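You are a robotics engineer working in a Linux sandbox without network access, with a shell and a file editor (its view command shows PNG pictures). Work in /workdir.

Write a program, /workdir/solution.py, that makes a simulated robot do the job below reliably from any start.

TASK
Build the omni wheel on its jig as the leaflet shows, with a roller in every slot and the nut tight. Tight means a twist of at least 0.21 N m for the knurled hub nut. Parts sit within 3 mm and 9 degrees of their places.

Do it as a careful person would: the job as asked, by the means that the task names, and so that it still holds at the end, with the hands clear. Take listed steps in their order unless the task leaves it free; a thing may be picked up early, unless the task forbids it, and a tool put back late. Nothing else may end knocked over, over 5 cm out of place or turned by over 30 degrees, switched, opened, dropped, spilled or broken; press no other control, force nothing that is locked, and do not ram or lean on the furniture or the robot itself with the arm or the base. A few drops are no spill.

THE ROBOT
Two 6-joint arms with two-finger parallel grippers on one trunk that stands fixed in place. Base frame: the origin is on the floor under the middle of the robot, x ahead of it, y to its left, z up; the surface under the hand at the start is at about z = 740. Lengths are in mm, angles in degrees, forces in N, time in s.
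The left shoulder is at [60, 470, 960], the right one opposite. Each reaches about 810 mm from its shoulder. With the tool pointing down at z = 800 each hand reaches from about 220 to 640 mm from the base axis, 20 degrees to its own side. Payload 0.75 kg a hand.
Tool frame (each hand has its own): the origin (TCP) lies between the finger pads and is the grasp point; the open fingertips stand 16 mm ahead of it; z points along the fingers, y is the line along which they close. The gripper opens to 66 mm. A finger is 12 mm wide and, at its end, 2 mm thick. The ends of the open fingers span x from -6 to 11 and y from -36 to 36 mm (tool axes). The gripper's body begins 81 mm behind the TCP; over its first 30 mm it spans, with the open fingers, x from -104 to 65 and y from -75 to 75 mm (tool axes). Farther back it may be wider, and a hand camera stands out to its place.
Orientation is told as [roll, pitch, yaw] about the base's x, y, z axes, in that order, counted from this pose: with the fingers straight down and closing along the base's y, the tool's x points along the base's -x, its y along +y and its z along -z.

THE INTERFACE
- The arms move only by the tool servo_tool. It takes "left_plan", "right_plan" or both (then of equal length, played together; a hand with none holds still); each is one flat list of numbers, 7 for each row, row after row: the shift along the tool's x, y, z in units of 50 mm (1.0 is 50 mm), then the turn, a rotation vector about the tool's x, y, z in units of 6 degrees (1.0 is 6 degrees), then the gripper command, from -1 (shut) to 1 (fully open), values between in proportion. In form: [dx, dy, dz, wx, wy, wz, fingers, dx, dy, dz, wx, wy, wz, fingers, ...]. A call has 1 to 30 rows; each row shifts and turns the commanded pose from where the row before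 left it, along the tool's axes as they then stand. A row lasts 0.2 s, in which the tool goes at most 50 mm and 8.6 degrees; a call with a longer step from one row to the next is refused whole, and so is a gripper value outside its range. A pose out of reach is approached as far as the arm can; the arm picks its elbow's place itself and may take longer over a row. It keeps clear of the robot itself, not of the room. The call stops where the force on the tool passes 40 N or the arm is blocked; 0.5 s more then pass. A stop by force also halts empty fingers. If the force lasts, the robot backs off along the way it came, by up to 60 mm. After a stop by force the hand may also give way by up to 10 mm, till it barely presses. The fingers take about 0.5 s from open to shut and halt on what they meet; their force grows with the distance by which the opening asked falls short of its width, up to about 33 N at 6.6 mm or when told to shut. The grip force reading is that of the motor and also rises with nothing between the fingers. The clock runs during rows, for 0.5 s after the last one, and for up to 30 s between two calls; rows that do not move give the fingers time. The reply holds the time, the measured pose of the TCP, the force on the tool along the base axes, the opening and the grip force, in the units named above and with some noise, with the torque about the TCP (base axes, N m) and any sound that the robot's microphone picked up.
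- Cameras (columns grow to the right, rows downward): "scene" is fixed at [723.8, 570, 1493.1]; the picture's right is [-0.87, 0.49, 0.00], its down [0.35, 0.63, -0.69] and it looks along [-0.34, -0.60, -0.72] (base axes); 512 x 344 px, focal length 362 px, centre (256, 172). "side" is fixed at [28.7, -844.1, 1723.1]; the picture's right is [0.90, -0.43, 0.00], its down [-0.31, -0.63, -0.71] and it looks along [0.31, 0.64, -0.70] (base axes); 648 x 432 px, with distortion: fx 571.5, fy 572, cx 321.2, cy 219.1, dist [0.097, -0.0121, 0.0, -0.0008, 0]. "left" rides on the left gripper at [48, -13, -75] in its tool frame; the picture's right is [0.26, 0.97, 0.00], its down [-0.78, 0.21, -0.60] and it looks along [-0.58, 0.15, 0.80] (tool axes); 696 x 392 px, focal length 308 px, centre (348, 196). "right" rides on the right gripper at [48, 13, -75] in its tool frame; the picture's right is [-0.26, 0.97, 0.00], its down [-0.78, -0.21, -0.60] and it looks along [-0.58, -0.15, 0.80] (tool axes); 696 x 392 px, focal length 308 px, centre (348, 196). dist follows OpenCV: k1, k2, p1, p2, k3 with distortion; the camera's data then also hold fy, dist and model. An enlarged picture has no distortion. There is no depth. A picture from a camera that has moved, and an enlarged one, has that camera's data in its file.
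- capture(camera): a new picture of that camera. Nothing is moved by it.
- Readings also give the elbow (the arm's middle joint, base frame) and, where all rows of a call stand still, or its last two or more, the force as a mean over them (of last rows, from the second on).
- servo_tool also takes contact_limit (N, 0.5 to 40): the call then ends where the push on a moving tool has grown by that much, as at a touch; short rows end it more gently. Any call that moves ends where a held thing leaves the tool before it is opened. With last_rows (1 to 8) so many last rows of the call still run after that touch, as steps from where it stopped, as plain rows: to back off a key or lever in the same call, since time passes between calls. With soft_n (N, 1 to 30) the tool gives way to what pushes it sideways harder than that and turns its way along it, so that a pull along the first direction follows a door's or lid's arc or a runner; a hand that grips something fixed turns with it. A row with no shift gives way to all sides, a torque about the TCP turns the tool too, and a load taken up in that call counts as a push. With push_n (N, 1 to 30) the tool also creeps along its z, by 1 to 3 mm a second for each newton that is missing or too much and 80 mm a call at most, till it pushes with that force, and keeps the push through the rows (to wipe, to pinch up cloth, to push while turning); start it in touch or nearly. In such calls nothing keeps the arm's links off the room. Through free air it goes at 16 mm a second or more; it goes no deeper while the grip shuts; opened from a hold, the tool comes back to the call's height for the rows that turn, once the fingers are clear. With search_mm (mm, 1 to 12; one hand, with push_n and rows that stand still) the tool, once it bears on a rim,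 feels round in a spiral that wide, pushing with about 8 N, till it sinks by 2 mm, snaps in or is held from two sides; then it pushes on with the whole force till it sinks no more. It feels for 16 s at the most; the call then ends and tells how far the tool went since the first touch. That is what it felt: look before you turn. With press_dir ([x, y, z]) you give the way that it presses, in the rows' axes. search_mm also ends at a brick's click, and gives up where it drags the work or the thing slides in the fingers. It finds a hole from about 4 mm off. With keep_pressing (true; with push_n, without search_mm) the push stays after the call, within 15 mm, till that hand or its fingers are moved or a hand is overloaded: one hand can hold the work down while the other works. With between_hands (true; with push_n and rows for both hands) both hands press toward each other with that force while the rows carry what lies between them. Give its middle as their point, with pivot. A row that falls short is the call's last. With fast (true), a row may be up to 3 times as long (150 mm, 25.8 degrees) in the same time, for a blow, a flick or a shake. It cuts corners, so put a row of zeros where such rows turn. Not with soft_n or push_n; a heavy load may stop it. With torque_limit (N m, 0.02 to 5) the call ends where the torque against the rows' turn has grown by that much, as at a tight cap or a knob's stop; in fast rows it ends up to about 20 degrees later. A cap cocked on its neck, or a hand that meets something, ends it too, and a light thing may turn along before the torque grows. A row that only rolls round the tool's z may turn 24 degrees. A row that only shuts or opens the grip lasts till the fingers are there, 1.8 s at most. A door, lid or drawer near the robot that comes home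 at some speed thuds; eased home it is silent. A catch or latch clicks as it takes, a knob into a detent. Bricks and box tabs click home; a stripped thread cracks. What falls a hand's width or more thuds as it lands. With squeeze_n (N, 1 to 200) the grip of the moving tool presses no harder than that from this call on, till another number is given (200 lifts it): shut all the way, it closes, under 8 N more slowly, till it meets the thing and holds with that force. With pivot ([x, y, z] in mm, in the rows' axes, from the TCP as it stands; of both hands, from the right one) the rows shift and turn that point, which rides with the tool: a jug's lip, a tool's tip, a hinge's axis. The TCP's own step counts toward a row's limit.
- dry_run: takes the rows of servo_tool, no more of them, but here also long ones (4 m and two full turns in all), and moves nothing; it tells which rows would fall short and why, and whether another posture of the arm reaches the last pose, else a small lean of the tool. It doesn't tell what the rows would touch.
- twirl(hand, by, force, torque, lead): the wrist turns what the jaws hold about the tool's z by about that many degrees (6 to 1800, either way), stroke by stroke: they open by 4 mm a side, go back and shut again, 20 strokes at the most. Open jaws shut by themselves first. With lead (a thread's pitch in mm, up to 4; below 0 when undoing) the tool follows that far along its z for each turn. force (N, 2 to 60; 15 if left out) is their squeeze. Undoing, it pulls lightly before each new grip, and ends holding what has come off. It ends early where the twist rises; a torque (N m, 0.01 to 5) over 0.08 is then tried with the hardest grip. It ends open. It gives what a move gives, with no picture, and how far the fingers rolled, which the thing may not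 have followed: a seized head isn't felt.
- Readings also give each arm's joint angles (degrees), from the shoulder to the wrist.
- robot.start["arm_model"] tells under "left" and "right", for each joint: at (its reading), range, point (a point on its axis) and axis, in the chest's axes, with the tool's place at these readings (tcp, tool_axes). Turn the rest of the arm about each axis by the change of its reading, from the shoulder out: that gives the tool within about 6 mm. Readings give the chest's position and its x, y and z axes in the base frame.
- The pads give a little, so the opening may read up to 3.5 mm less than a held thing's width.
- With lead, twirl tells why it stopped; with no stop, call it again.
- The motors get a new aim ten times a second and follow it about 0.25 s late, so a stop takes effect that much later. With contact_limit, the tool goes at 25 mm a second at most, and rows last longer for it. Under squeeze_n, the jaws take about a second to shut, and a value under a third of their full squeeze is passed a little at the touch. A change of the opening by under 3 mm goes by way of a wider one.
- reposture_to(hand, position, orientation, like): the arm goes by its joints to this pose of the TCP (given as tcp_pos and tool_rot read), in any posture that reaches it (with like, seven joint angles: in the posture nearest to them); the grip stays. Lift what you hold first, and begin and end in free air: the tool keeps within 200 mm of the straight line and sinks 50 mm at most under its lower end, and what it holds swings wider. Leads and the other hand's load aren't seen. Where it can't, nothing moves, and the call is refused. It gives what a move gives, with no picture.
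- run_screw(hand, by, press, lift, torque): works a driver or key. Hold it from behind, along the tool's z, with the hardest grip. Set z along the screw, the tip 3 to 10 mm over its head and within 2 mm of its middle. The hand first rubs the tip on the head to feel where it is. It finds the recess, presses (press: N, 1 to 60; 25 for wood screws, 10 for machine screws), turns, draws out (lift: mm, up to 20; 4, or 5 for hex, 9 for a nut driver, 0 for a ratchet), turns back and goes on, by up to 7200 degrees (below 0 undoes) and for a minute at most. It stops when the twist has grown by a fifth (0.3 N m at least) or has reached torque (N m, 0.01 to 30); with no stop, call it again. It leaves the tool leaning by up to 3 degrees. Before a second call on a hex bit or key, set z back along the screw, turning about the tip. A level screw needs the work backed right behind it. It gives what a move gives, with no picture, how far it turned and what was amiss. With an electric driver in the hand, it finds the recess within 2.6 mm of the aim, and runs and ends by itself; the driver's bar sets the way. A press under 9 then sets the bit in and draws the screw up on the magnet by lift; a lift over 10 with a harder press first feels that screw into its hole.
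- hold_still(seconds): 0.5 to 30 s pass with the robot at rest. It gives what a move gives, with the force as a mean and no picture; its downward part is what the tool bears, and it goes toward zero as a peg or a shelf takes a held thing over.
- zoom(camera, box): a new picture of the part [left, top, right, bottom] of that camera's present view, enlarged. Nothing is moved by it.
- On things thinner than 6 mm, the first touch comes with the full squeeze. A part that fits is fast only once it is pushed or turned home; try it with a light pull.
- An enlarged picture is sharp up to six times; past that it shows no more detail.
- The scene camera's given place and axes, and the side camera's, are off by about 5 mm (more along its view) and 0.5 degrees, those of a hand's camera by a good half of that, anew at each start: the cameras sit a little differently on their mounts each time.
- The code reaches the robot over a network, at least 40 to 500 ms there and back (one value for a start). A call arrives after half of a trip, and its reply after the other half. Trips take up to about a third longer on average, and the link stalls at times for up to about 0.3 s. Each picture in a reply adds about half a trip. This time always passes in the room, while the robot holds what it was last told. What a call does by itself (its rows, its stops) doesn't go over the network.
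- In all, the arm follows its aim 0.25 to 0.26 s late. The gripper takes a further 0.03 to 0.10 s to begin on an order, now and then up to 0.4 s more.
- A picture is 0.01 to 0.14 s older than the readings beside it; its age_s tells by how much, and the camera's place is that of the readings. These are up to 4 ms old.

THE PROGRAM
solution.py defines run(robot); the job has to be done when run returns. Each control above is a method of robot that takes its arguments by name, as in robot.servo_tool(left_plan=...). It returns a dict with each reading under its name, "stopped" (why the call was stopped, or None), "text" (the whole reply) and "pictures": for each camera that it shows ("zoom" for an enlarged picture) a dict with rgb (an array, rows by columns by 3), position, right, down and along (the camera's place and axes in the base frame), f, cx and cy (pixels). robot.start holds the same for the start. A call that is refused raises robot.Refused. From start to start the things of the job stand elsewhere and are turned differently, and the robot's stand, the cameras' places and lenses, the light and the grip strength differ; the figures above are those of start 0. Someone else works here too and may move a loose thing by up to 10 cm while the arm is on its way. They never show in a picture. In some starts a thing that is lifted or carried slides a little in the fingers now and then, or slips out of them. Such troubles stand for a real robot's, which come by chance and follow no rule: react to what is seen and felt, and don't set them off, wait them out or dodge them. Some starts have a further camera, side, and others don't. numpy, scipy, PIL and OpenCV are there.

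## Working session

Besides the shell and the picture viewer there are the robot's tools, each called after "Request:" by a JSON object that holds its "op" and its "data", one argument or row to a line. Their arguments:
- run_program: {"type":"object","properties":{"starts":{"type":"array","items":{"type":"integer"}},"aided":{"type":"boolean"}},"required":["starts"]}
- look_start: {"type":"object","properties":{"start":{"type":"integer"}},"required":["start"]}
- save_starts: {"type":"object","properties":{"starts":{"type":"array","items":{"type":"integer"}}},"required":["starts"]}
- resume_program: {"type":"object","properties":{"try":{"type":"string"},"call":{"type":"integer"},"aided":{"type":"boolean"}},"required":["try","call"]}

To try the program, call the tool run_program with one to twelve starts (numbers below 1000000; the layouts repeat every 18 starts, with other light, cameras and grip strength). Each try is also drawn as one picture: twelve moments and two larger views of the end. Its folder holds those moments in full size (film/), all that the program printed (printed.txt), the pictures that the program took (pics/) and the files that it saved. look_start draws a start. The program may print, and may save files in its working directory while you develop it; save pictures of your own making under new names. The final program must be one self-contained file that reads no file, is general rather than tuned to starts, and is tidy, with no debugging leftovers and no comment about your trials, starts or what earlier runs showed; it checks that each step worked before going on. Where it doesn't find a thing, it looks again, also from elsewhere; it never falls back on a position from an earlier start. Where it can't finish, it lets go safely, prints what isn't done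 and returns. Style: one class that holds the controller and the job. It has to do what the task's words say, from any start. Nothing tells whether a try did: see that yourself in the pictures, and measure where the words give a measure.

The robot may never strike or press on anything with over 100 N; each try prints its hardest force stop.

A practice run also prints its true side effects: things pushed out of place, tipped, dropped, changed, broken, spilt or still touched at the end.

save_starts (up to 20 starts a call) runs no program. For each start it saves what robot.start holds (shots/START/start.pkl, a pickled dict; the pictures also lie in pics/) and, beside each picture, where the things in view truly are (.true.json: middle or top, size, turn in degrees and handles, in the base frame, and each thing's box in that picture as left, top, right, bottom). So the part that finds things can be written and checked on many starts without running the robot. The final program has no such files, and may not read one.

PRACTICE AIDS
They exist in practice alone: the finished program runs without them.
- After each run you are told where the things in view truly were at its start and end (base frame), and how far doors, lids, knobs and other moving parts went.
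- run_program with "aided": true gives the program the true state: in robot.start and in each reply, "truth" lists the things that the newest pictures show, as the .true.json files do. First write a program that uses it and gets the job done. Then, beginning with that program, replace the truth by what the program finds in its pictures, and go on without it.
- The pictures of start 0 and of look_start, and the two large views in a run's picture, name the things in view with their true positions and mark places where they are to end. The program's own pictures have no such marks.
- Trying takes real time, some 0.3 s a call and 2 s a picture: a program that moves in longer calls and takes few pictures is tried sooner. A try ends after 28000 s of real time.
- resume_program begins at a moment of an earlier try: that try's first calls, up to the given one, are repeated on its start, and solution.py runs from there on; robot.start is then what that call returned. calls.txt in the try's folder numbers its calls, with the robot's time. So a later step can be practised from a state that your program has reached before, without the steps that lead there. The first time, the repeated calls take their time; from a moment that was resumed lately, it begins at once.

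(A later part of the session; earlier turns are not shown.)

```bash
cd /workdir; cat src/e_motion.py src/f_plan.py
```

```text
    # --------------------------------------------------------------------------------- moving

    @staticmethod
    def read_tool(reply, hand):
        roll, pitch, yaw = reply[hand + '_tool_rot']
        return shift(*reply[hand + '_tcp_pos']) @ spin('z', yaw) @ spin('y', pitch) @ spin('x', roll) @ DOWN

    def note(self, reply):
        self.reply = reply
        for hand, arm in self.arms.items():
            self.set_joints(hand, self.read_tool(reply, hand))
            arm.width = reply[hand + '_width']
        self.update_poses()

    def readings_for(self, hand, tools):
        """The joint readings at which the hand truly has these poses."""
        local = motion(self.state[self.frames[hand].at])
        return joints_for(self.arms[hand].shoulder, tools @ inv(local)) - self.state[self.frames[hand + ' arm'].at]

    def tools_for(self, hand, joints):
        joints = joints + self.state[self.frames[hand + ' arm'].at]
        return joint_frames(self.arms[hand].shoulder, joints)[-1] @ motion(self.state[self.frames[hand].at])

    def reposture(self, hand, tool):
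        """Goes to a pose in free air by the robot's own means, after which the aim is known exactly."""
        angles = Rotation.from_matrix((tool @ DOWN)[:3, :3]).as_euler('xyz', degrees=True)
        self.note(self.robot.reposture_to(hand=hand, position=tool[:3, 3].tolist(), orientation=angles.tolist()))
        self.arms[hand].aim, self.arms[hand].way = tool, np.zeros(6)

    def send(self, hand, aims, **options):
        """Plays commanded poses as rows."""
        arm, rows = self.arms[hand], []
        for aim in aims:
            step = step_of(inv(arm.aim) @ aim)
            for pose in slide(arm.aim, aim, int(max(norm(step[:3]) / 45, norm(step[3:]) / 8)) + 1):
                rows.append([*step_of(inv(arm.aim) @ pose) / [50, 50, 50, 6, 6, 6], arm.grip])
                arm.aim = pose
        for first in range(0, len(rows), 30):
            plan = {hand + '_plan': np.ravel(rows[first:first + 30]).tolist()}
            self.note(self.robot.servo_tool(**plan, **options))
            if self.reply['stopped']:
                arm.aim, arm.way = self.read_tool(self.reply, hand), np.zeros(6)
                raise self.Setback(f'the {hand} arm was stopped: {self.reply["stopped"]}')

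    def felt(self, hand, change):
        """The part of a change of the joints that shows at the fingertips."""
        lever = self.lever[hand][:, self.frames[hand + ' arm'].at].copy()
        lever[:3] += cross(lever[3:].T, apply(self.pose[hand], FINGERTIP)).T
        lever *= np.array([1, 1, 0.7, 57, 57, 57])[:, None]
        return np.linalg.solve(lever.T @ lever + 1.5 * np.eye(6), lever.T @ lever @ change)

    def aims_for(self, hand, path, least=RELUCTANCE):
        """Commanded poses that lead the joints through path, making up for sag and friction."""
        arm, aims = self.arms[hand], []
        if not np.isfinite(path).all():
            raise self.Setback(f'the {hand} hand cannot reach there')
        mark = arm.joints
        for joints in path:
            moving = np.abs(joints - mark) > least
            arm.way, mark = np.where(moving, np.sign(joints - mark), arm.way), np.where(moving, joints, mark)
            aims.append(joints + friction_lag(joints, arm.way) + arm.trim[arm.way.astype(int) + 1, np.arange(6)])
        return list(joint_frames(arm.shoulder, np.array(aims))[-1])

    def drive(self, hand, path, rest=1, learn=True, least=RELUCTANCE, **options):
        """Moves the joints through path, one posture a row, and learns from where they come to rest."""
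        arm, wish = self.arms[hand], path[-1]
        offset = arm.joints - arm.wish
        if np.abs(offset).max() < 2:
            path = path + np.outer(np.arange(1, len(path) + 1) / len(path), offset - self.felt(hand, offset))
        aims = self.aims_for(hand, path, least)
        self.send(hand, aims + aims[-1:] * rest, **options)
        arm.wish = wish
        if learn:
            miss = np.clip(self.felt(hand, path[-1] - arm.joints), -0.6, 0.6)
            arm.trim += miss * np.where(np.arange(-1, 2)[:, None] == arm.way, 0.35, 0.21)

    def straight(self, hand, goal, stride=8.0, **options):
        step = step_of(inv(self.pose[hand]) @ goal)
        count = int(max(norm(step[:3]) / stride, norm(step[3:]) / 4)) + 1
        self.drive(hand, self.readings_for(hand, slide(self.pose[hand], goal, count)), **options)

    def settle(self, hand, goal, within=0.6, point=FINGERTIP, tries=7, upright=2.0):
        """Corrects the hand's pose until a point of it is that close sideways; gives the miss."""
        for left in range(tries, -1, -1):
            miss = apply(goal, point) - apply(self.pose[hand], point)
            turn = norm(step_of(inv(self.pose[hand]) @ goal)[3:])
            miss = max(norm(miss[:2]), abs(miss[2]) / upright, turn / 1.5)
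            if miss < within or not left:
                self.log('settle', tries - left, miss)
                return miss
            self.straight(hand, goal, least=KEENNESS)

    def set_fingers(self, hand, width, squeeze=200):
        """Opens the fingers to width, or with a width of 0 shuts them with the given force."""
        arm = self.arms[hand]
        arm.grip = float(np.clip(2 * width / FULLY_OPEN - 1, -1, 1))
        self.send(hand, [arm.aim] * (2 if width else 4), squeeze_n=squeeze)

    # --------------------------------------------------------------------------------- planning

    def held_by(self, hand):
        return next((name for name in self.things if self.frames[name].parent == hand), None)

    def obstacles(self, hand, without=None):
        """Points on all that the hand must not touch, as rows of x, y and z."""
        clouds = [apply(self.pose[name], self.model_of(name).cloud) for name in self.things
                  if name not in (without, self.held_by(hand))]
        for patch in self.racks.values():
            place = self.on_table(without)[:3, 3] if without else np.full(3, np.inf)
            if place[2] > ROLLER_HEIGHT - 3 or norm((place - patch.mean(0))[:2]) > 35:
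                clouds.append(apply(self.pose['table'], patch))
        return np.concatenate([np.zeros((0, 3))] + clouds).T.astype(np.float32, order='C')

    def clearance(self, tool, solids, points, enough):
        """How far the solids, which ride with the tool, stay from the points and from the table."""
        back, height = inv(tool).astype(np.float32), (inv(self.pose['table']) @ tool)[2]
        x, y, z = points = back[:3, :3] @ points + back[:3, 3:]
        least = enough
        for corners, planes in solids:
            (x0, y0, z0), (x1, y1, z1) = corners.min(0) - least, corners.max(0) + least
            near = points[:, (z > z0) & (z < z1) & (y > y0) & (y < y1) & (x > x0) & (x < x1)]
            if near.size:
                least = min(least, (planes[:, :3] @ near - planes[:, 3:]).max(0).min())
            least = min(least, (corners @ height[:3]).min() + height[3] + 5 * (corners[:, 2].max() > 0))
        return least

    def body(self, hand, width, load=None):
        """The convex solids of a hand, and a box round the thing that it holds."""
        solids = hand_solids(width)
        if load:
            corners = self.model_of(load).corners
            box = block(*np.c_[corners.min(0), corners.max(0)].ravel())
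            solids = solids + [placed(inv(self.pose[hand]) @ self.pose[load], box)]
        return [(np.float32(solid[0]), np.float32(hull_planes(solid))) for solid in solids]

    def travel(self, hand, goal, **options):
        """Takes the hand to a pose in the free, on as low an arch as clears everything."""
        arm = self.arms[hand]
        start, end = arm.joints, self.readings_for(hand, goal)
        if not np.isfinite(end).all():
            raise self.Setback(f'the {hand} hand cannot reach there')
        solids = self.body(hand, max(arm.width, (arm.grip + 1) * FULLY_OPEN / 2), self.held_by(hand))
        other = mesh(hand_solids(self.arms[OTHER[hand]].width), spacing=12).cloud
        points = np.hstack([self.obstacles(hand), apply(self.pose[OTHER[hand]], other).T], dtype=np.float32)
        needed = min(self.clearance(tool, solids, points, 15) for tool in (self.pose[hand], goal)) - 2
        best = -np.inf, None
        for arch in (0, 20, 45, 75, 110, 150):
            count = int(1.3 * max(np.abs((end - start) / JOINT_STRIDE).max(), arch / 10)) + 2
            time = np.linspace(0, 1, count + 1)[1:]
            tools = self.tools_for(hand, start + np.outer(time ** 2 * (3 - 2 * time), end - start))
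            tools = shift(z=arch * np.sin(np.pi * time)) @ tools
            path = self.readings_for(hand, tools)
            if not np.abs(np.diff(np.r_[[start], path], axis=0)).max() < 25:
                continue
            between = np.concatenate([slide(a, b, 2) for a, b in zip([self.pose[hand], *tools], tools)])
            room = min(self.clearance(tool, solids, points, needed) for tool in between)
            best = max(best, (room, path), key=lambda option: option[0])
            if room >= needed:
                break
        if best[0] < min(needed, 3):
            raise self.Setback(f'the {hand} hand has no free way')
        self.drive(hand, best[1], rest=2, **options)

    def viewpoint(self, hand, point, distance, azimuth, elevation):
        """The tool's pose from which its camera has the point above the fingers in its picture."""
        sight = self.arms[hand].mount[:3, :3] @ [0, -0.36, 1]
        sight /= norm(sight)
        turn = leaning(azimuth + 180, 90 - elevation)
        turn = turn @ spin('x', np.degrees(np.arcsin(sight[1]))) @ spin('y', np.degrees(np.arctan2(-sight[0], sight[2])))
        return shift(*point) @ turn @ shift(*(-distance * sight - self.arms[hand].mount[:3, 3]))

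    def ease(self, hand, tools, lift):
        """How well the arm reaches poses and those lifted above them: 1 is well, under 0 not at all."""
        rooms = [joint_room(self.readings_for(hand, shift(z=z) @ tools)) for z in (0, lift)]
        return np.minimum(np.min(rooms, 0), 9) / 9

    def best_pose(self, hand, tools, lift, solids, points, floor=-np.inf):
        """The most fitting of some poses of the tool, if its merit is over floor; else None."""
        ease = self.ease(hand, tools, lift)
        merits, best = np.sqrt(ease.clip(0)) - (1 + tools[:, 2, 2]) - np.abs(tools[:, 2, 1]) / 2, None
        for index in sorted(np.flatnonzero(ease > 0), key=lambda index: -merits[index]):
            if merits[index] + 2 <= floor:
                break
            room = self.clearance(tools[index], solids, points, 4.0)
            if room > 0 and merits[index] + np.sqrt(room) > floor:
                floor = merits[index] + np.sqrt(room)
                best = Record(merit=floor, index=index, room=room)
        return best

    def plan(self, hand, name, seat):
        """How the hand best takes a part and sets it on a seat, or None if it cannot."""
        kind = self.things[name]
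        turns, points, best = turns_of(kind), self.obstacles(hand, without=name), None
        bodies = {gap: self.body(hand, KINDS[kind].width + 2 * gap) for gap in GAPS_TO_TAKE}
        for drop in DROPS if seat.parent == 'slotted plate' and kind == 'roller' else [0]:
            parting = KINDS[kind].width + 2 * GAP_TO_LET_GO - drop / 2
            solids, place = self.body(hand, parting), self.pose[seat.parent] @ shift(z=drop) @ seat.pose
            for grasp in grasps_of(kind, drop):
                floor = best.merit + drop / 10 - 3.7 if best else -np.inf
                setting = self.best_pose(hand, place @ turns @ grasp, seat.gates[0] + 10, solids, points, floor)
                tools = self.pose[name] @ turns @ grasp
                lowest = (tools[:, 2, :3] @ PAD.T).min(1) + tools[:, 2, 3] - self.pose[name][2, 3]
                above_rails = np.flatnonzero((lowest > -5) | (kind != 'roller') | self.is_astray(name))
                for gap in GAPS_TO_TAKE if setting else ():
                    bonus = setting.merit + (gap - drop) / 10
                    taking = self.best_pose(hand, tools[above_rails], HOVER, bodies[gap], points,
                                            best.merit - bonus if best else -np.inf)
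                    if taking:
                        best = Record(hand=hand, name=name, merit=taking.merit + bonus, room=setting.room, grasp=grasp,
                                      width=KINDS[kind].width + 2 * gap, taken=turns[above_rails[taking.index]],
                                      parting=parting, set=turns[setting.index], drop=drop)
            if best and best.room > 2:
                break
        return best
```

```bash
cd /workdir; cat src/g_job.py src/g_nut.py
```

```text
    # --------------------------------------------------------------------------------- finding the parts

    def stand_by(self, hand):
        """Takes a hand to its post beside the jig, from where its camera watches the other hand."""
        post = self.viewpoint(hand, self.pose['jig'][:3, 3] + [0, 0, 35], 290, -SIDE[hand] * 105, 40)
        if norm(step_of(inv(self.pose[hand]) @ post)[:3]) > 15:
            self.arms[hand].grip = 1.0
            self.travel(hand, post)

    def look_over(self, hand, view):
        x, y, z, heading, lean = view
        self.travel(hand, shift(x, -y * SIDE[hand], z) @ leaning(heading * SIDE[hand], lean))
        self.review(self.look(hand))
        for name in self.things:
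            if self.is_loose(name):
                self.remember_place(name)

    def remember_place(self, name):
        place = self.on_table(name)
        self.homes.setdefault(name, place)
        if name in ROLLERS and place[2, 3] > ROLLER_HEIGHT - 3 and norm(place[:2, 3] - self.homes[name][:2, 3]) < 15:
            self.racks[name] = apply(shift(*place[:2, 3]), RACK_PATCH)

    def survey(self):
        """Looks over the table with both hands, which finds the things and calibrates the arms."""
        for hand in HANDS:
            self.reposture(hand, shift(300, -330 * SIDE[hand], 1000) @ leaning(30 * SIDE[hand], 0))
        for hand in HANDS:
            for view in SURVEY:
                self.look_over(hand, view)
            for view in SEARCH:
                if 'jig' not in self.things:
                    self.look_over(hand, view)
            if 'jig' not in self.things:
                raise self.Setback('the jig was not found')
            self.stand_by(hand)
            self.refine([self.look(hand, self.pose['jig'][:3, 3], 110)], ['jig'])
        self.search(KINDS)

    def search(self, kinds, hands=HANDS):
        """Looks from one place after another until no part of these kinds is missing."""
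        for views in (SURVEY[1:] + SURVEY[:1], SEARCH):
            for hand in hands:
                for view in views:
                    if not any(self.missing(kind) for kind in kinds):
                        return
                    self.stand_by(OTHER[hand])
                    self.look_over(hand, view)

    def refine(self, pictures, names, rough=0.0):
        shares = self.fit(pictures, names, rough=rough)
        self.log('refine', shares, pictures=pictures, names=names)
        return shares

    def landmarks(self):
        """The things on the jig that are large and plain enough to steer by."""
        return [name for name in ('jig', 'slotted plate', 'spoked plate', 'hub')
                if name in self.things and (name == 'jig' or name in self.seated.values())]

    def allow_for_play(self):
        for name in self.landmarks():
            self.loosen(name, PLAY[name])

    def watch(self, hand, point, radius):
        return [self.look(camera, point, radius) for camera in (hand, OTHER[hand])]

    def locate(self, hand, name, anew):
        """Takes a close look at a part that is to be picked up; anew allows for its having moved."""
        kind, before = self.things[name], self.snapshot()
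        model, period = self.models[kind], KINDS[kind].period
        picture = self.look(hand, apply(self.pose[name], model.middle), model.radius + 20)
        if anew and self.is_loose(name):
            yaws = {'slotted plate': [0, 30], 'roller': [0, 45, 90, 135]}.get(kind, [0])
            spread = [30, 30, 2, 0, 2, 15] if kind == 'roller' else [30, 30, 0, 0, 0, period / 6]
            poses = self.on_table(name) @ spin('z', yaws)
            share = self.best_fit([picture], name, 'table', poses, spread, near=3, rough=2.5)
        else:
            self.loosen(name, [0.3, 0.3, 0.1, 0, 0, 0.3])
            share = self.fit([picture], [name] + self.landmarks() * self.is_astray(name), near=3, rough=1.0)[name]
        seen, coloured = self.shows(picture, name)
        self.log('locate', name, share, seen, coloured, self.on_table(name)[:3, 3], pictures=[picture], names=[name, hand])
        if share < KINDS[kind].share * (1 if anew else 0.7) or coloured < 0.3:
            self.restore(before)
            self.forget(name)
            raise self.Setback(f'the {kind} is no longer where it was')

    # --------------------------------------------------------------------------------- mounting a part

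    def choose(self, seat, names):
        """The best plan to fill a seat; its own hand and the parts nearest to it come first."""
        for hands in ([seat.hand], [OTHER[seat.hand]]) if seat.hand else (HANDS,):
            plans = []
            for hand in hands:
                names.sort(key=lambda name: norm(self.pose[name][:2, 3] - self.arms[hand].shoulder[:2]))
                plans += itertools.islice(filter(None, (self.plan(hand, name, seat) for name in names)), 1)
            if plans:
                return max(plans, key=lambda plan: plan.merit)
        raise self.Setback(f'no {seat.kind} is to be had')

    def take(self, seat, names):
        """Picks up one of the named parts for the seat and gives the plan by which it is held."""
        plan = self.choose(seat, names)
        hand, name = plan.hand, plan.name

        def tool():
            return self.pose[name] @ plan.taken @ plan.grasp

        self.stand_by(OTHER[hand])
        for _ in range(4):
            planned = tool()
            self.log('plan', hand, name, plan.merit, plan.room, plan.drop, plan.width, self.readings_for(hand, planned))
            self.arms[hand].grip = 2 * plan.width / FULLY_OPEN - 1
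            self.travel(hand, shift(z=HOVER - NEARLY) @ backed_off(planned, NEARLY))
            self.locate(hand, name, anew=True)
            moved = step_of(inv(planned) @ tool())
            if norm(moved[:3]) < 5 and norm(moved[3:]) < 8:
                break
            plan = self.plan(hand, name, seat)
            if plan is None:
                raise self.Setback(f'the {seat.kind} cannot be reached')
        self.straight(hand, backed_off(tool(), NEARLY))
        self.locate(hand, name, anew=False)
        self.settle(hand, backed_off(tool(), NEARLY), within=1.0, upright=3)
        self.straight(hand, backed_off(tool(), 0.5), stride=5)
        self.settle(hand, tool(), within=0.8, tries=3)
        self.log('grasp', step_of(inv(tool()) @ self.pose[hand]))
        self.set_fingers(hand, 0, SQUEEZE)
        self.log('shut', self.arms[hand].width, self.reply[hand + '_grip_force'])
        if not self.holds(hand, name, 1.3):
            raise self.Setback(f'the fingers did not take the {seat.kind} cleanly')
        lift = self.way_out(name)
        self.attach(name, hand, shift(*FINGERTIP), [1.5, 0.3, 1.5, 1, 3, 1],
                    rest=shift(*np.negative(FINGERTIP)) @ inv(plan.grasp))
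        self.update_poses()
        self.straight(hand, shift(z=lift) @ self.pose[hand], learn=False)
        return plan

    def holds(self, hand, name, tolerance):
        return abs(self.arms[hand].width + PAD_GIVE - KINDS[self.things[name]].width) < tolerance

    def way_out(self, name):
        """How far a part has to be lifted to be free, also of the stud."""
        x, y, z = (inv(self.pose['jig']) @ self.pose[name])[:3, 3]
        return max(LIFT, STUD_TOP + 10 - z) if np.hypot(x, y) < 10 and name != 'hub' else LIFT

    def measure(self, hand, seat):
        """Measures the held part against the wheel, with the cameras of both hands."""
        name = self.held_by(hand)
        if not self.holds(hand, name, 3.5):
            raise self.Setback(f'the {seat.kind} is no longer in the fingers')
        self.attach(name, hand, shift(*FINGERTIP), [2.5, 0.5, 2.5, 1.5, 5, 1.5],
                    rest=shift(*np.negative(FINGERTIP)) @ inv(self.pose[hand]) @ self.pose[name])
        self.allow_for_play()
        model = self.model_of(name)
        ends = apply(self.pose[name], model.middle), (self.pose[seat.parent] @ seat.pose)[:3, 3]
        pictures = self.watch(hand, np.mean(ends, 0), max(model.radius, 30) + norm(ends[0] - ends[1]) / 2)
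        shares = self.refine(pictures, self.landmarks() + [name], rough=1.5)
        self.log('in hand', self.state[self.frames[name].at], self.doubt(name, seat.parent))
        return shares[name]

    def set_down(self, plan, seat):
        """Leads the held part through the seat's gates."""
        hand, name = plan.hand, plan.name

        def tool_at(height):
            part = self.pose[seat.parent] @ shift(z=height) @ seat.pose @ plan.set
            return part @ inv(self.pose[name]) @ self.pose[hand]

        def height():
            return (inv(self.pose[seat.parent]) @ self.pose[name])[2, 3] - seat.pose[2, 3]

        self.travel(hand, tool_at(seat.gates[0] + 10))
        self.measure(hand, seat)
        for gate in seat.gates:
            for attempt in range(5):
                origin = (inv(self.pose[hand]) @ self.pose[name])[:3, 3]
                self.straight(hand, tool_at(gate + 3))
                self.settle(hand, tool_at(gate + 3), seat.within, origin, upright=2.5 / seat.within)
                below = max(gate - 6, plan.drop)
                self.straight(hand, tool_at(below), stride=4.5, learn=False)
                self.log('gate', gate, height(), step_of(inv(tool_at(below)) @ self.pose[hand]), self.reply[hand + '_contact_force'])
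                if height() < max(gate - 2.5, 2):
                    break
                self.straight(hand, tool_at(gate + 5), learn=False)
                self.measure(hand, seat)
            else:
                raise self.Setback(f'the {seat.kind} does not go in')
        if height() > plan.drop + 1.5:
            self.straight(hand, tool_at(plan.drop), stride=5, learn=False)
        if height() > plan.drop + 1.5:
            self.straight(hand, tool_at(plan.drop - min(height() - plan.drop, 4)), stride=5, learn=False)
        self.log('down', height(), step_of(inv(tool_at(plan.drop)) @ self.pose[hand]))

    def let_go(self, plan, seat):
        self.set_fingers(plan.hand, plan.parting)
        self.attach(plan.name, seat.parent, seat.pose @ plan.set, [1, 1, 2, 2, 2, 3])
        self.withdraw(plan.hand, seat.gates[0] + 8)

    def withdraw(self, hand, lift):
        """Draws open fingers off a part and up."""
        clear = backed_off(self.pose[hand], 12)
        path = np.r_[slide(self.pose[hand], clear, 3), slide(clear, shift(z=lift) @ clear, 2 + int(lift / 10))]
        self.drive(hand, self.readings_for(hand, path), learn=False)

    def sits(self, pictures, seat, name):
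        """Whether the pictures show a part in its place; one that they do not show at all is forgotten."""
        about, place = KINDS[seat.kind], inv(self.pose[seat.parent]) @ self.pose[name]
        others = [other for other in self.landmarks() if other != name]
        share = self.best_fit(pictures, name, seat.parent, [place], [1, 1, 2, 2, 2, 3], others, rough=1.5)
        if share < about.share:
            poses = [place @ shift(z=z) @ spin(axis, angle) for z, size in ((0, 0), (4, 6), (8, 20))
                     for axis in 'xy' for angle in {size, -size}]
            share = self.best_fit(pictures, name, seat.parent, poses[1:], [3, 3, 3, 8, 8, 8], near=4, rough=2.5)
        off = inv(self.pose[seat.parent] @ seat.pose) @ self.pose[name]
        if seat.kind == 'roller':
            askew = np.degrees(np.arccos(min(abs(off[0, 0]), 1))) / 8
        else:
            askew = max(tilt(off) / 2.5, abs(wrap(bearing(off[:2, 0]), about.period)) / 8 if about.period else 0)
        self.log('sits', name, share, off[:3, 3], askew, pictures=pictures, names=others + [name])
        if share < about.share:
            self.forget(name)
        return name in self.things and norm(off[:3, 3]) < 2 and askew < 1

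    def mount(self, seat):
        if seat.kind == 'roller':
            azimuth = 30 * round((seat.azimuth - bearing(self.pose[seat.parent][:2, 0])) / 30)
            seat.pose = spin('z', azimuth) @ shift(52.3, 0, 12) @ spin('z', 90)
        plan = self.take(seat, [name for name in NAMES[seat.kind] if name in self.things and self.is_loose(name)])
        hand, name = plan.hand, plan.name
        self.set_down(plan, seat)
        if seat.kind == 'nut':
            return self.start_nut(hand)
        self.let_go(plan, seat)
        self.allow_for_play()
        model = self.model_of(name)
        if not self.sits(self.watch(hand, apply(self.pose[name], model.middle), model.radius + 20), seat, name):
            raise self.Setback(f'the {seat.label} does not sit in its place')
        self.seated[seat.label] = name

    # --------------------------------------------------------------------------------- the nut

    def nut_height(self):
        return (inv(self.pose['hub']) @ self.pose['nut'])[2, 3]

    def round_stud(self, headings, heights, grasp):
        return self.pose['hub'] @ shift(z=heights) @ spin('z', headings) @ grasp

    def stroke_for(self, hand, grasps):
        """The grasp with which the hand swings farthest round the stud, and the swing's two ends."""
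        headings = np.arange(-90, 91) + bearing(self.pose['hub'][:3, 3] - self.arms[hand].shoulder) - bearing(self.pose['hub'][:3, 0])
        strokes = []
        for grasp in grasps:
            joints = np.array([self.readings_for(hand, self.round_stud(headings, z, grasp)) for z in (NUT_HOME, NUT_START)])
            fine = ((joint_room(joints) > 2) & (joints[..., 2] > 42)).all(0)
            if fine[90]:
                ends = np.flatnonzero(~fine)
                strokes.append(Record(grasp=grasp, first=headings[ends[ends > 90].min() - 1], last=headings[ends[ends < 90].max() + 1]))
        if not strokes:
            raise self.Setback(f'the {hand} hand cannot turn the nut')
        return max(strokes, key=lambda stroke: stroke.first - stroke.last)

    def swing(self, hand, grasp, headings, heights, stride=5.0, **options):
        """Takes the hand round the stud, from the first heading and height to the second."""
        count = int(abs(headings[1] - headings[0]) / stride) + 2
        time = np.linspace(0, 1, count + 1)[1:]
        time = (time + time ** 2 * (3 - 2 * time)) / 2
        tools = self.round_stud(np.interp(time, [0, 1], headings), np.interp(time, [0, 1], heights), grasp)
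        self.drive(hand, self.readings_for(hand, tools), **options)

    def twist(self, hand):
        """The reading of the torque against a clockwise turn round the stud, in N m."""
        lever = (self.pose[hand][:3, 3] - self.pose['hub'][:3, 3]) / 1000
        return self.reply[hand + '_wrist_torque'][2] + cross(lever, np.array(self.reply[hand + '_contact_force']))[2]

    def see_nut(self, hand, height):
        """Measures how high the nut stands on the stud."""
        self.allow_for_play()
        self.attach('nut', 'hub', shift(z=height), [0.3, 0.3, 1.5, 1, 1, 0])
        pictures = self.watch(hand, apply(self.pose['hub'], [0, 0, 45]), 45)
        shares = self.refine(pictures, self.landmarks() + ['nut'], rough=1.0)
        self.log('nut', height, self.nut_height(), self.state[self.frames['hub'].at])
        return shares['nut']

    def start_nut(self, hand):
        """Turns the held nut back and then into the thread, and lets go of it."""
        grasp = inv(self.pose['nut']) @ self.pose[hand]
        heading = bearing((inv(self.pose['hub']) @ self.pose['nut'])[:2, 0])
        stroke = self.stroke_for(hand, [grasp])
        heights = [NUT_START - 1.5] * 2
        self.swing(hand, grasp, [stroke.first + wrap(heading - stroke.first), stroke.first], heights, learn=False)
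        self.swing(hand, grasp, [stroke.first, stroke.last], heights, learn=False)
        self.log('started', self.twist(hand))
        self.set_fingers(hand, NUT_PARTING)
        self.attach('nut', 'hub', shift(z=NUT_START), np.zeros(6))
        self.update_poses()
        return stroke.last

    def grip_nut(self, hand, tool, within, squeeze):
        """Shuts the fingers on the nut, and on nothing else."""
        for _ in range(4):
            self.settle(hand, tool, within, PAD[1] * [1, 0, 1], tries=5)
            self.set_fingers(hand, 0, squeeze)
            miss = apply(self.pose[hand], PAD[1] * [1, 0, 1]) - apply(tool, PAD[1] * [1, 0, 1])
            self.log('grip', miss, self.arms[hand].width, self.reply[hand + '_grip_force'], self.twist(hand))
            if 25.5 < self.arms[hand].width < 30.3 and norm(miss) < 5:
                return miss[2]
            self.set_fingers(hand, NUT_PARTING)
            self.see_nut(hand, self.nut_height())
        raise self.Setback('the fingers do not take the nut')
```

```bash
cd /workdir; cat dbg.py; echo ------; cat nutexp.py; echo ------; cat solution.py; echo -----; cat ed.py; echo ----; ls old old/src_2230; cat old/src_2230/g_job.py
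```

```text
from core import *
import core,pickle,time,os,traceback
np.set_printoptions(precision=2,suppress=True,linewidth=190)
def overlay(b,pic,names,scale=1,text=''):
    im=cv2.resize(pic.rgb[...,::-1],None,fx=scale,fy=scale,interpolation=cv2.INTER_CUBIC)
    for t in b.trace([pic],[n for n in names if n in b.things or n in HANDS],400):
        for u in (b.pixels_of(t,t.normals)[0]+0.5)*scale-0.5:
            cv2.circle(im,(int(round(u[0]*8)),int(round(u[1]*8))),5,(255,0,255) if t.name in HANDS else (0,255,0),-1,cv2.LINE_AA,3)
    cv2.putText(im,text,(3,im.shape[0]-6),0,0.5,(0,0,0),3);cv2.putText(im,text,(3,im.shape[0]-6),0,0.5,(255,255,255),1)
    return im
class Recorder:
    """wraps the robot: counts calls and keeps every reply"""
    def __init__(s,robot,n=0): s.r=robot;s.start=robot.start;s.Refused=robot.Refused;s.n=n;s.log=[];s.truth=robot.start.get('truth')
    def __getattr__(s,k):
        f=getattr(s.r,k)
        def g(**a):
            s.n+=1;r=f(**a)
            if r.get('truth'): s.truth=r['truth']
            s.log.append((s.n,k,a,r));return r
        return g
def fmt(w):
    if isinstance(w,dict): return '{'+' '.join(f'{k}:{fmt(v)}' for k,v in w.items())+'}'
    if isinstance(w,(float,np.floating)): return f'{w:.2f}'
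    if isinstance(w,(list,tuple,np.ndarray)) and len(w) and not isinstance(w[0],str): return '['+' '.join(f'{x:.2f}' for x in np.ravel(w))+']'
    return str(w)
class Dev(WheelBuilder):
    extra=True
    def log(s,*words,pictures=(),names=()):
        with open('log.txt','a') as f: print(s.robot.n,*map(fmt,words),file=f)
        os.makedirs('o',exist_ok=True)
        for p in pictures:
            if isinstance(p,str):
                if not s.extra: continue
                m=s.model_of(names[0]);p=s.look(p,apply(s.pose[names[0]],m.middle),min(m.radius,40)+20)
            cv2.imwrite(f'o/{s.robot.n:04d}_{words[0].replace(" ","")}_{p.camera}.jpg',overlay(s,p,names,1,f'{s.robot.n} {words[0]} {p.camera}'),[1,92])
        if words[0]=='checkpoint':
            pickle.dump({k:v for k,v in s.__dict__.items() if k not in('robot','models','reply')},open(f'ck_{s.robot.n}.pkl','wb'))
    def look(s,camera,point=None,radius=0.0):
        p=super().look(camera,point,radius)
        os.makedirs('s',exist_ok=True)
        pickle.dump({k:v for k,v in s.__dict__.items() if k not in('robot','models','lenses','reply')},open(f's/{s.robot.n}.pkl','wb'))
        return p
def start(robot,cls=Dev,run=None,call=0):
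    R=Recorder(robot,call)
    if run is None: return cls(R)
    b=cls.__new__(cls);b.robot=R;b.models={kind: mesh(about.solids) for kind, about in KINDS.items()}
    b.__dict__.update(pickle.load(open(f'/workdir/runs/{run}/ck_{call}.pkl','rb')));return b
def guarded(b,f):
    t=time.process_time()
    try: f()
    except Exception:
        b.log('EXC',traceback.format_exc());print(traceback.format_exc()[-600:])
    b.log('checkpoint','end, cpu',time.process_time()-t)
    pickle.dump((b.robot.start,[(n,k,a,{x:y for x,y in r.items() if x!='pictures'}) for n,k,a,r in b.robot.log]),open('log.pkl','wb'))
------
from dbg import *
class Exp(Dev):
    def info(s,tag,hand,goal):
        r=s.reply;e=apply(s.pose[hand],(8.5,0,16))-apply(goal,(8.5,0,16))
        s.log(tag,'e',e,'yaw',step_of(s.pose[hand]@inv(goal))[5],'F',r[hand+'_contact_force'],'M',s.twist(hand),'w',r[hand+'_width'],r[hand+'_grip_force'],{k:v for k,v in r.items() if 'sound' in k or k=='stopped' and v})
    def screw(s,plan):
        hand=plan.hand;heading=s.start_nut(hand)
        st=s.stroke_for(hand,[shift(x=2.5)@leaning(0,lean)@shift(-8.5,0,-FINGER_END) for lean in (42,44,46,48)])
        s.log('stroke',st.first,st.last,180-tilt(st.grasp))
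        z=NUT_START;level=max(z-4,NUT_HOME+0.5)
        s.straight(hand,s.round_stud(heading,level,st.grasp),stride=4)
        for k in range(70):
            level=max(z-4,NUT_HOME+0.5)
            s.swing(hand,st.grasp,[heading,st.first],[level]*2,stride=7);s.info(f'back{k}',hand,s.round_stud(st.first,level,st.grasp))
            if k<3 or k%5==0 or z<55: s.see_nut(hand,z);z=s.nut_height()
            if z<54.3: s.st,s.hand=st,hand;s.log('checkpoint','nearly');return
            dz=s.grip_nut(hand,s.round_stud(st.first,level,st.grasp),1.0 if k<3 else 1.6,SQUEEZE)
            lv=level+min(dz,1)-1
            s.swing(hand,st.grasp,[st.first,st.last],[lv,lv-0.3],learn=False);s.info(f'turn{k}',hand,s.round_stud(st.last,lv,st.grasp))
            z-=PITCH*(st.first-st.last)/360;heading=st.last
            s.set_fingers(hand,NUT_PARTING)
------
import sys,os;sys.path.insert(0,'/workdir')
from nutexp import *
def run(robot):
    b=start(robot,Exp,run='016_start0',call=423)
    guarded(b,b.build)
-----
A,B,C,D,E,F,G,H=['/workdir/src/'+x for x in 'a_geometry.py b_models.py c_pictures.py d_filter.py e_motion.py f_plan.py g_job.py h_run.py'.split()]
def sub(f,a,b,n=1):
    s=open(f).read();assert s.count(a)>=1,(f,a);open(f,'w').write(s.replace(a,b) if n==0 else s.replace(a,b,n))
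def between(f,a,b,new):
    s=open(f).read();i=s.index(a);j=s.index(b,i) if b else len(s);open(f,'w').write(s[:i]+new+s[j:])
----
old:
c15
ctl_experiment.py
src_015
src_2230
t1.py
t2.py
t3.py
t4.py
t5.py
t6.py
t7.py
t8.py
t9.py

old/src_2230:
a_geometry.py
b_models.py
c_pictures.py
d_filter.py
e_motion.py
f_plan.py
g_job.py
g_nut.py

    # --------------------------------------------------------------------------------- the job

    def stand_by(self, hand):
        """Takes a hand to its post beside the jig, from where its camera watches the other hand."""
        post = self.viewpoint(hand, self.pose['jig'][:3, 3] + [0, 0, 35], 290, -SIDE[hand] * 105, 40)
        if norm(step_of(inv(self.pose[hand]) @ post)[:3]) > 15:
            self.arms[hand].grip = 1.0
            self.travel(hand, post)

    def survey(self):
        """Looks over the table with both hands, which finds the things and calibrates the arms."""
        for hand in HANDS:
            self.reposture(hand, shift(300, -330 * SIDE[hand], 1000) @ leaning(30 * SIDE[hand], 0))
        for hand in HANDS:
            for x, y, z, heading, lean in SURVEY:
                self.travel(hand, shift(x, -y * SIDE[hand], z) @ leaning(heading * SIDE[hand], lean))
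                self.review(self.look(hand))
            if 'jig' not in self.things:
                raise self.Setback('the jig was not found')
            self.stand_by(hand)
            self.refine([self.look(hand, self.pose['jig'][:3, 3], 110)], ['jig'])
        for name in ROLLERS:
            if name in self.things:
                self.racks[name] = apply(shift(*self.on_table(name)[:2, 3]), RACK_PATCH)

    def refine(self, pictures, names, rough=0.0):
        shares = self.fit(pictures, names, rough=rough)
        self.log('refine', shares, pictures=pictures, names=names)
        return shares

    def landmarks(self):
        """The things on the jig that are large and plain enough to steer by."""
        return [name for name in ('jig', 'slotted plate', 'spoked plate', 'hub')
                if name in self.things and (name == 'jig' or name in self.seated.values())]

    def locate(self, hand, name):
        """Takes a close look at a loose part; tells whether it is there."""
        kind = self.things[name]
        model, period = self.models[kind], KINDS[kind].period
        picture = self.look(hand, apply(self.pose[name], model.middle), model.radius + 20)
        yaws = {'slotted plate': [0, 30], 'roller': [0, 45, 90, 135]}.get(kind, [0])
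        spread = [30, 30, 0.5, 0, 2, 15] if kind == 'roller' else [30, 30, 0, 0, 0, period / 6]
        before = self.snapshot()
        share = self.best_fit([picture], name, 'table', self.on_table(name) @ spin('z', yaws), spread, near=3, rough=2.5)
        seen, coloured = self.shows(picture, name)
        self.log('locate', name, share, seen, coloured, pictures=[picture], names=[name, hand])
        if share > KINDS[kind].share and coloured > 0.4:
            return True
        self.restore(before)
        return False

    def choose(self, seat):
        """The best plan to fill a seat; its own hand and the parts nearest to it come first."""
        names = [name for name in NAMES[seat.kind] if name in self.things and self.is_loose(name)]
        for hands in ([seat.hand], [OTHER[seat.hand]]) if seat.hand else (HANDS,):
            plans = []
            for hand in hands:
                names.sort(key=lambda name: norm(self.pose[name][:2, 3] - self.arms[hand].shoulder[:2]))
                plans += itertools.islice(filter(None, (self.plan(hand, name, seat) for name in names)), 1)
            if plans:
                return max(plans, key=lambda plan: plan.merit)
        raise self.Setback(f'no {seat.kind} can be reached')

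    def take(self, seat):
        """Picks up a part for the seat and gives the plan by which it is held."""
        plan = self.choose(seat)
        hand, name = plan.hand, plan.name
        self.stand_by(OTHER[hand])
        for _ in range(4):
            tool = self.pose[name] @ plan.taken @ plan.grasp
            self.log('plan', hand, name, plan.merit, plan.room, plan.drop, plan.width, self.readings_for(hand, tool))
            self.arms[hand].grip = 2 * plan.width / FULLY_OPEN - 1
            self.travel(hand, shift(z=HOVER - NEARLY) @ backed_off(tool, NEARLY))
            if not self.locate(hand, name):
                del self.things[name]
                raise self.Setback(f'the {name} is no longer where it was')
            moved = step_of(inv(tool) @ self.pose[name] @ plan.taken @ plan.grasp)
            if norm(moved[:3]) < 5 and norm(moved[3:]) < 8:
                break
            plan = self.plan(hand, name, seat)
            if plan is None:
                raise self.Setback(f'the {name} cannot be reached')
        tool = self.pose[name] @ plan.taken @ plan.grasp
        self.straight(hand, backed_off(tool, NEARLY))
        self.settle(hand, backed_off(tool, NEARLY), within=1.0)
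        self.straight(hand, backed_off(tool, 0.5), stride=5)
        self.settle(hand, tool, within=0.8, tries=3)
        self.log('grasp', step_of(inv(tool) @ self.pose[hand]), pictures=[hand], names=[name, hand])
        self.set_fingers(hand, 0, SQUEEZE)
        self.log('shut', self.arms[hand].width, self.reply[hand + '_grip_force'], pictures=[hand], names=[name, hand])
        self.attach(name, hand, shift(*FINGERTIP), [1.5, 0.3, 1.5, 1, 3, 1], rest=shift(*np.negative(FINGERTIP)) @ inv(plan.grasp))
        self.update_poses()
        self.check_hold(hand)
        self.straight(hand, shift(z=LIFT) @ self.pose[hand], learn=False)
        return plan

    def check_hold(self, hand):
        name = self.held_by(hand)
        if abs(self.arms[hand].width - KINDS[self.things[name]].width + 1) > 3.5:
            del self.things[name]
            raise self.Setback(f'the {name} is not in the fingers')

    def watch(self, hand, point, radius):
        return [self.look(camera, point, radius) for camera in (hand, OTHER[hand])]

    def measure(self, hand, seat):
        """Measures the held part against the wheel, with the cameras of both hands."""
        name = self.held_by(hand)
        self.check_hold(hand)
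        self.attach(name, hand, shift(*FINGERTIP), [2.5, 0.5, 2.5, 1.5, 5, 1.5],
                    rest=shift(*np.negative(FINGERTIP)) @ inv(self.pose[hand]) @ self.pose[name])
        self.allow_for_play()
        model = self.model_of(name)
        ends = apply(self.pose[name], model.middle), (self.pose[seat.parent] @ seat.pose)[:3, 3]
        pictures = self.watch(hand, np.mean(ends, 0), max(model.radius, 30) + norm(ends[0] - ends[1]) / 2)
        shares = self.refine(pictures, self.landmarks() + [name], rough=1.5)
        self.log('in hand', self.state[self.frames[name].at], self.doubt(name, seat.parent))
        return shares[name]

    def set_down(self, plan, seat):
        """Leads the held part through the seat's gates."""
        hand, name = plan.hand, plan.name

        def tool_at(height):
            return self.pose[seat.parent] @ shift(z=height) @ seat.pose @ plan.set @ inv(self.pose[name]) @ self.pose[hand]

        def height():
            return (inv(self.pose[seat.parent]) @ self.pose[name])[2, 3] - seat.pose[2, 3]

        self.travel(hand, tool_at(seat.gates[0] + 10))
        self.measure(hand, seat)
        origin = (inv(self.pose[hand]) @ self.pose[name])[:3, 3]
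        for gate in seat.gates:
            for attempt in range(5):
                self.straight(hand, tool_at(gate + 3))
                self.settle(hand, tool_at(gate + 3), seat.within, origin)
                below = max(gate - 6, plan.drop)
                self.straight(hand, tool_at(below), stride=4.5, learn=False)
                self.log('gate', gate, height(), step_of(inv(tool_at(below)) @ self.pose[hand]), self.reply[hand + '_contact_force'])
                if height() < max(gate - 2.5, 2):
                    break
                self.straight(hand, tool_at(gate + 5), learn=False)
                self.measure(hand, seat)
            else:
                raise self.Setback(f'the {name} does not go in')
        if height() > plan.drop + 1.5:
            self.straight(hand, tool_at(plan.drop), stride=5, learn=False)
        if height() > plan.drop + 1.5:
            self.straight(hand, tool_at(plan.drop - min(height() - plan.drop, 4)), stride=5, learn=False)
        self.log('down', height(), step_of(inv(tool_at(plan.drop)) @ self.pose[hand]), pictures=HANDS, names=[name])

    def let_go(self, plan, seat):
        hand = plan.hand
        self.set_fingers(hand, plan.parting)
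        self.attach(plan.name, seat.parent, seat.pose @ plan.set, [1, 1, 2, 2, 2, 3])
        clear = backed_off(self.pose[hand], 12)
        path = np.r_[slide(self.pose[hand], clear, 3), slide(clear, shift(z=seat.gates[0] + 8) @ clear, 3 + int(seat.gates[0] / 10))]
        self.drive(hand, self.readings_for(hand, path), learn=False)

    def allow_for_play(self):
        for name in self.landmarks():
            self.loosen(name, PLAY[name])

    def mount(self, seat):
        if seat.kind == 'roller':
            azimuth = 30 * round((seat.azimuth - bearing(self.pose[seat.parent][:2, 0])) / 30)
            seat.pose = spin('z', azimuth) @ shift(52.3, 0, 12) @ spin('z', 90)
        plan = self.take(seat)
        self.set_down(plan, seat)
        if seat.kind == 'nut':
            self.plan_ = plan
            self.log('checkpoint', 'nut on')
            return self.screw(plan)
        self.let_go(plan, seat)
        name = plan.name
        model = self.model_of(name)
        self.allow_for_play()
        pictures = self.watch(plan.hand, apply(self.pose[name], model.middle), model.radius + 20)
        self.refine(pictures, self.landmarks() + [name], rough=1.0)
        self.log('seated', name, self.state[self.frames[name].at])
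        self.seated[seat.label] = name

    def build(self):
        if not self.things:
            self.survey()
        for seat in SEATS:
            if seat.label not in self.seated:
                self.log('checkpoint', seat.label)
                self.mount(seat)
```

View /workdir/start0/pics/000_side.png

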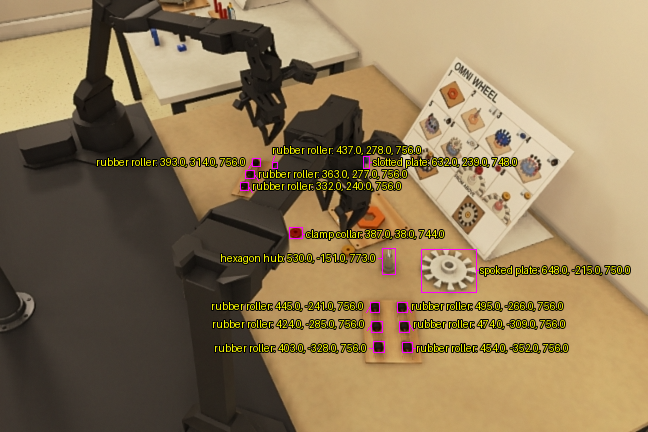

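```bash
cd /workdir; ls runs; ls runs/019_start0 | head -30; tail -30 runs/019_start0/log.txt | cut -c1-220
```

```text
002_start0
003_start0
004_start0
005_start0
006_start0
007_start1
007_start10
007_start4
008_start1
008_start10
008_start4
009_start1
010_start18
010_start20
010_start23
010_start27
011_start18
012_start18
012_start19
013_start0
014_start0
015_start0
015_start2
015_start9
016_start0
016_start1
016_start9
017_start0
017_start2
018_start0
018_start1
018_start2
019_start0
calls.txt
ck_423.pkl
ck_441.pkl
ck_843.pkl
film
film.png
log.pkl
log.txt
o
pics
printed.txt
s
solution.py
809 settle 1 0.79
810 grip [-0.69 -0.89 -3.27] 29.50 12.70 -0.07
811 turn63 e [6.64 -3.22 3.26] yaw -1.18 F [-1.20 -6.00 2.30] M 0.16 w 25.90 16.30 {}
813 back64 e [0.32 -0.89 -0.23] yaw 0.08 F [-10.50 -7.20 2.80] M -0.16 w 39.70 0.10 {}
813 settle 0 0.94
814 grip [0.19 -0.42 -0.13] 29.10 13.50 0.03
815 turn64 e [5.58 -1.92 5.57] yaw -0.28 F [-3.50 -9.10 3.10] M 0.24 w 25.60 14.40 {}
817 back65 e [-1.42 2.88 3.70] yaw 0.91 F [-11.40 -6.50 3.10] M -0.04 w 40.50 0.00 {}
819 refine {jig:0.87 slotted plate:0.63 spoked plate:0.83 hub:0.40 nut:0.90}
819 nut 56.92 58.37 [0.13 0.57 0.72 0.21 -0.16 0.58]
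820 settle 1 0.94
821 grip [0.10 0.44 0.74] 28.90 12.60 0.10
822 turn65 e [7.41 -2.97 5.86] yaw -0.51 F [0.80 -3.70 3.70] M 0.19 w 25.00 14.50 {}
824 back66 e [0.53 3.13 2.61] yaw 0.68 F [-11.80 -6.40 2.60] M -0.10 w 40.00 0.00 {}
826 settle 2 0.57
827 grip [-0.61 -1.04 0.41] 29.00 12.90 0.03
828 turn66 e [6.09 -2.30 4.71] yaw -0.64 F [-3.30 -8.90 3.00] M 0.20 w 25.50 14.80 {}
830 back67 e [-1.48 3.00 2.28] yaw 1.46 F [-11.20 -6.50 2.80] M -0.08 w 40.80 0.20 {}
831 settle 1 0.62
832 grip [-0.17 0.13 -0.64] 28.90 12.60 0.04
833 turn67 e [6.13 -2.31 4.09] yaw -0.84 F [-4.90 -9.30 4.20] M 0.23 w 26.00 16.40 {}
835 back68 e [-0.25 0.11 -0.27] yaw -0.22 F [-11.60 -7.10 2.20] M -0.17 w 40.00 0.10 {}
835 settle 0 0.27
836 grip [0.10 -0.24 -0.54] 28.80 12.00 -0.16
837 turn68 e [5.12 -1.21 4.81] yaw 0.00 F [-3.90 -8.40 3.10] M 0.22 w 25.50 15.10 {}
839 back69 e [0.11 2.87 2.99] yaw 1.01 F [-11.30 -6.90 2.60] M -0.11 w 39.20 0.10 {}
840 settle 1 0.81
841 grip [-0.34 -0.90 -4.12] 29.30 12.40 -0.13
842 turn69 e [6.40 -2.78 3.69] yaw -0.66 F [-4.30 -9.70 3.30] M 0.16 w 26.00 13.00 {}
843 checkpoint end, cpu 33.74
```

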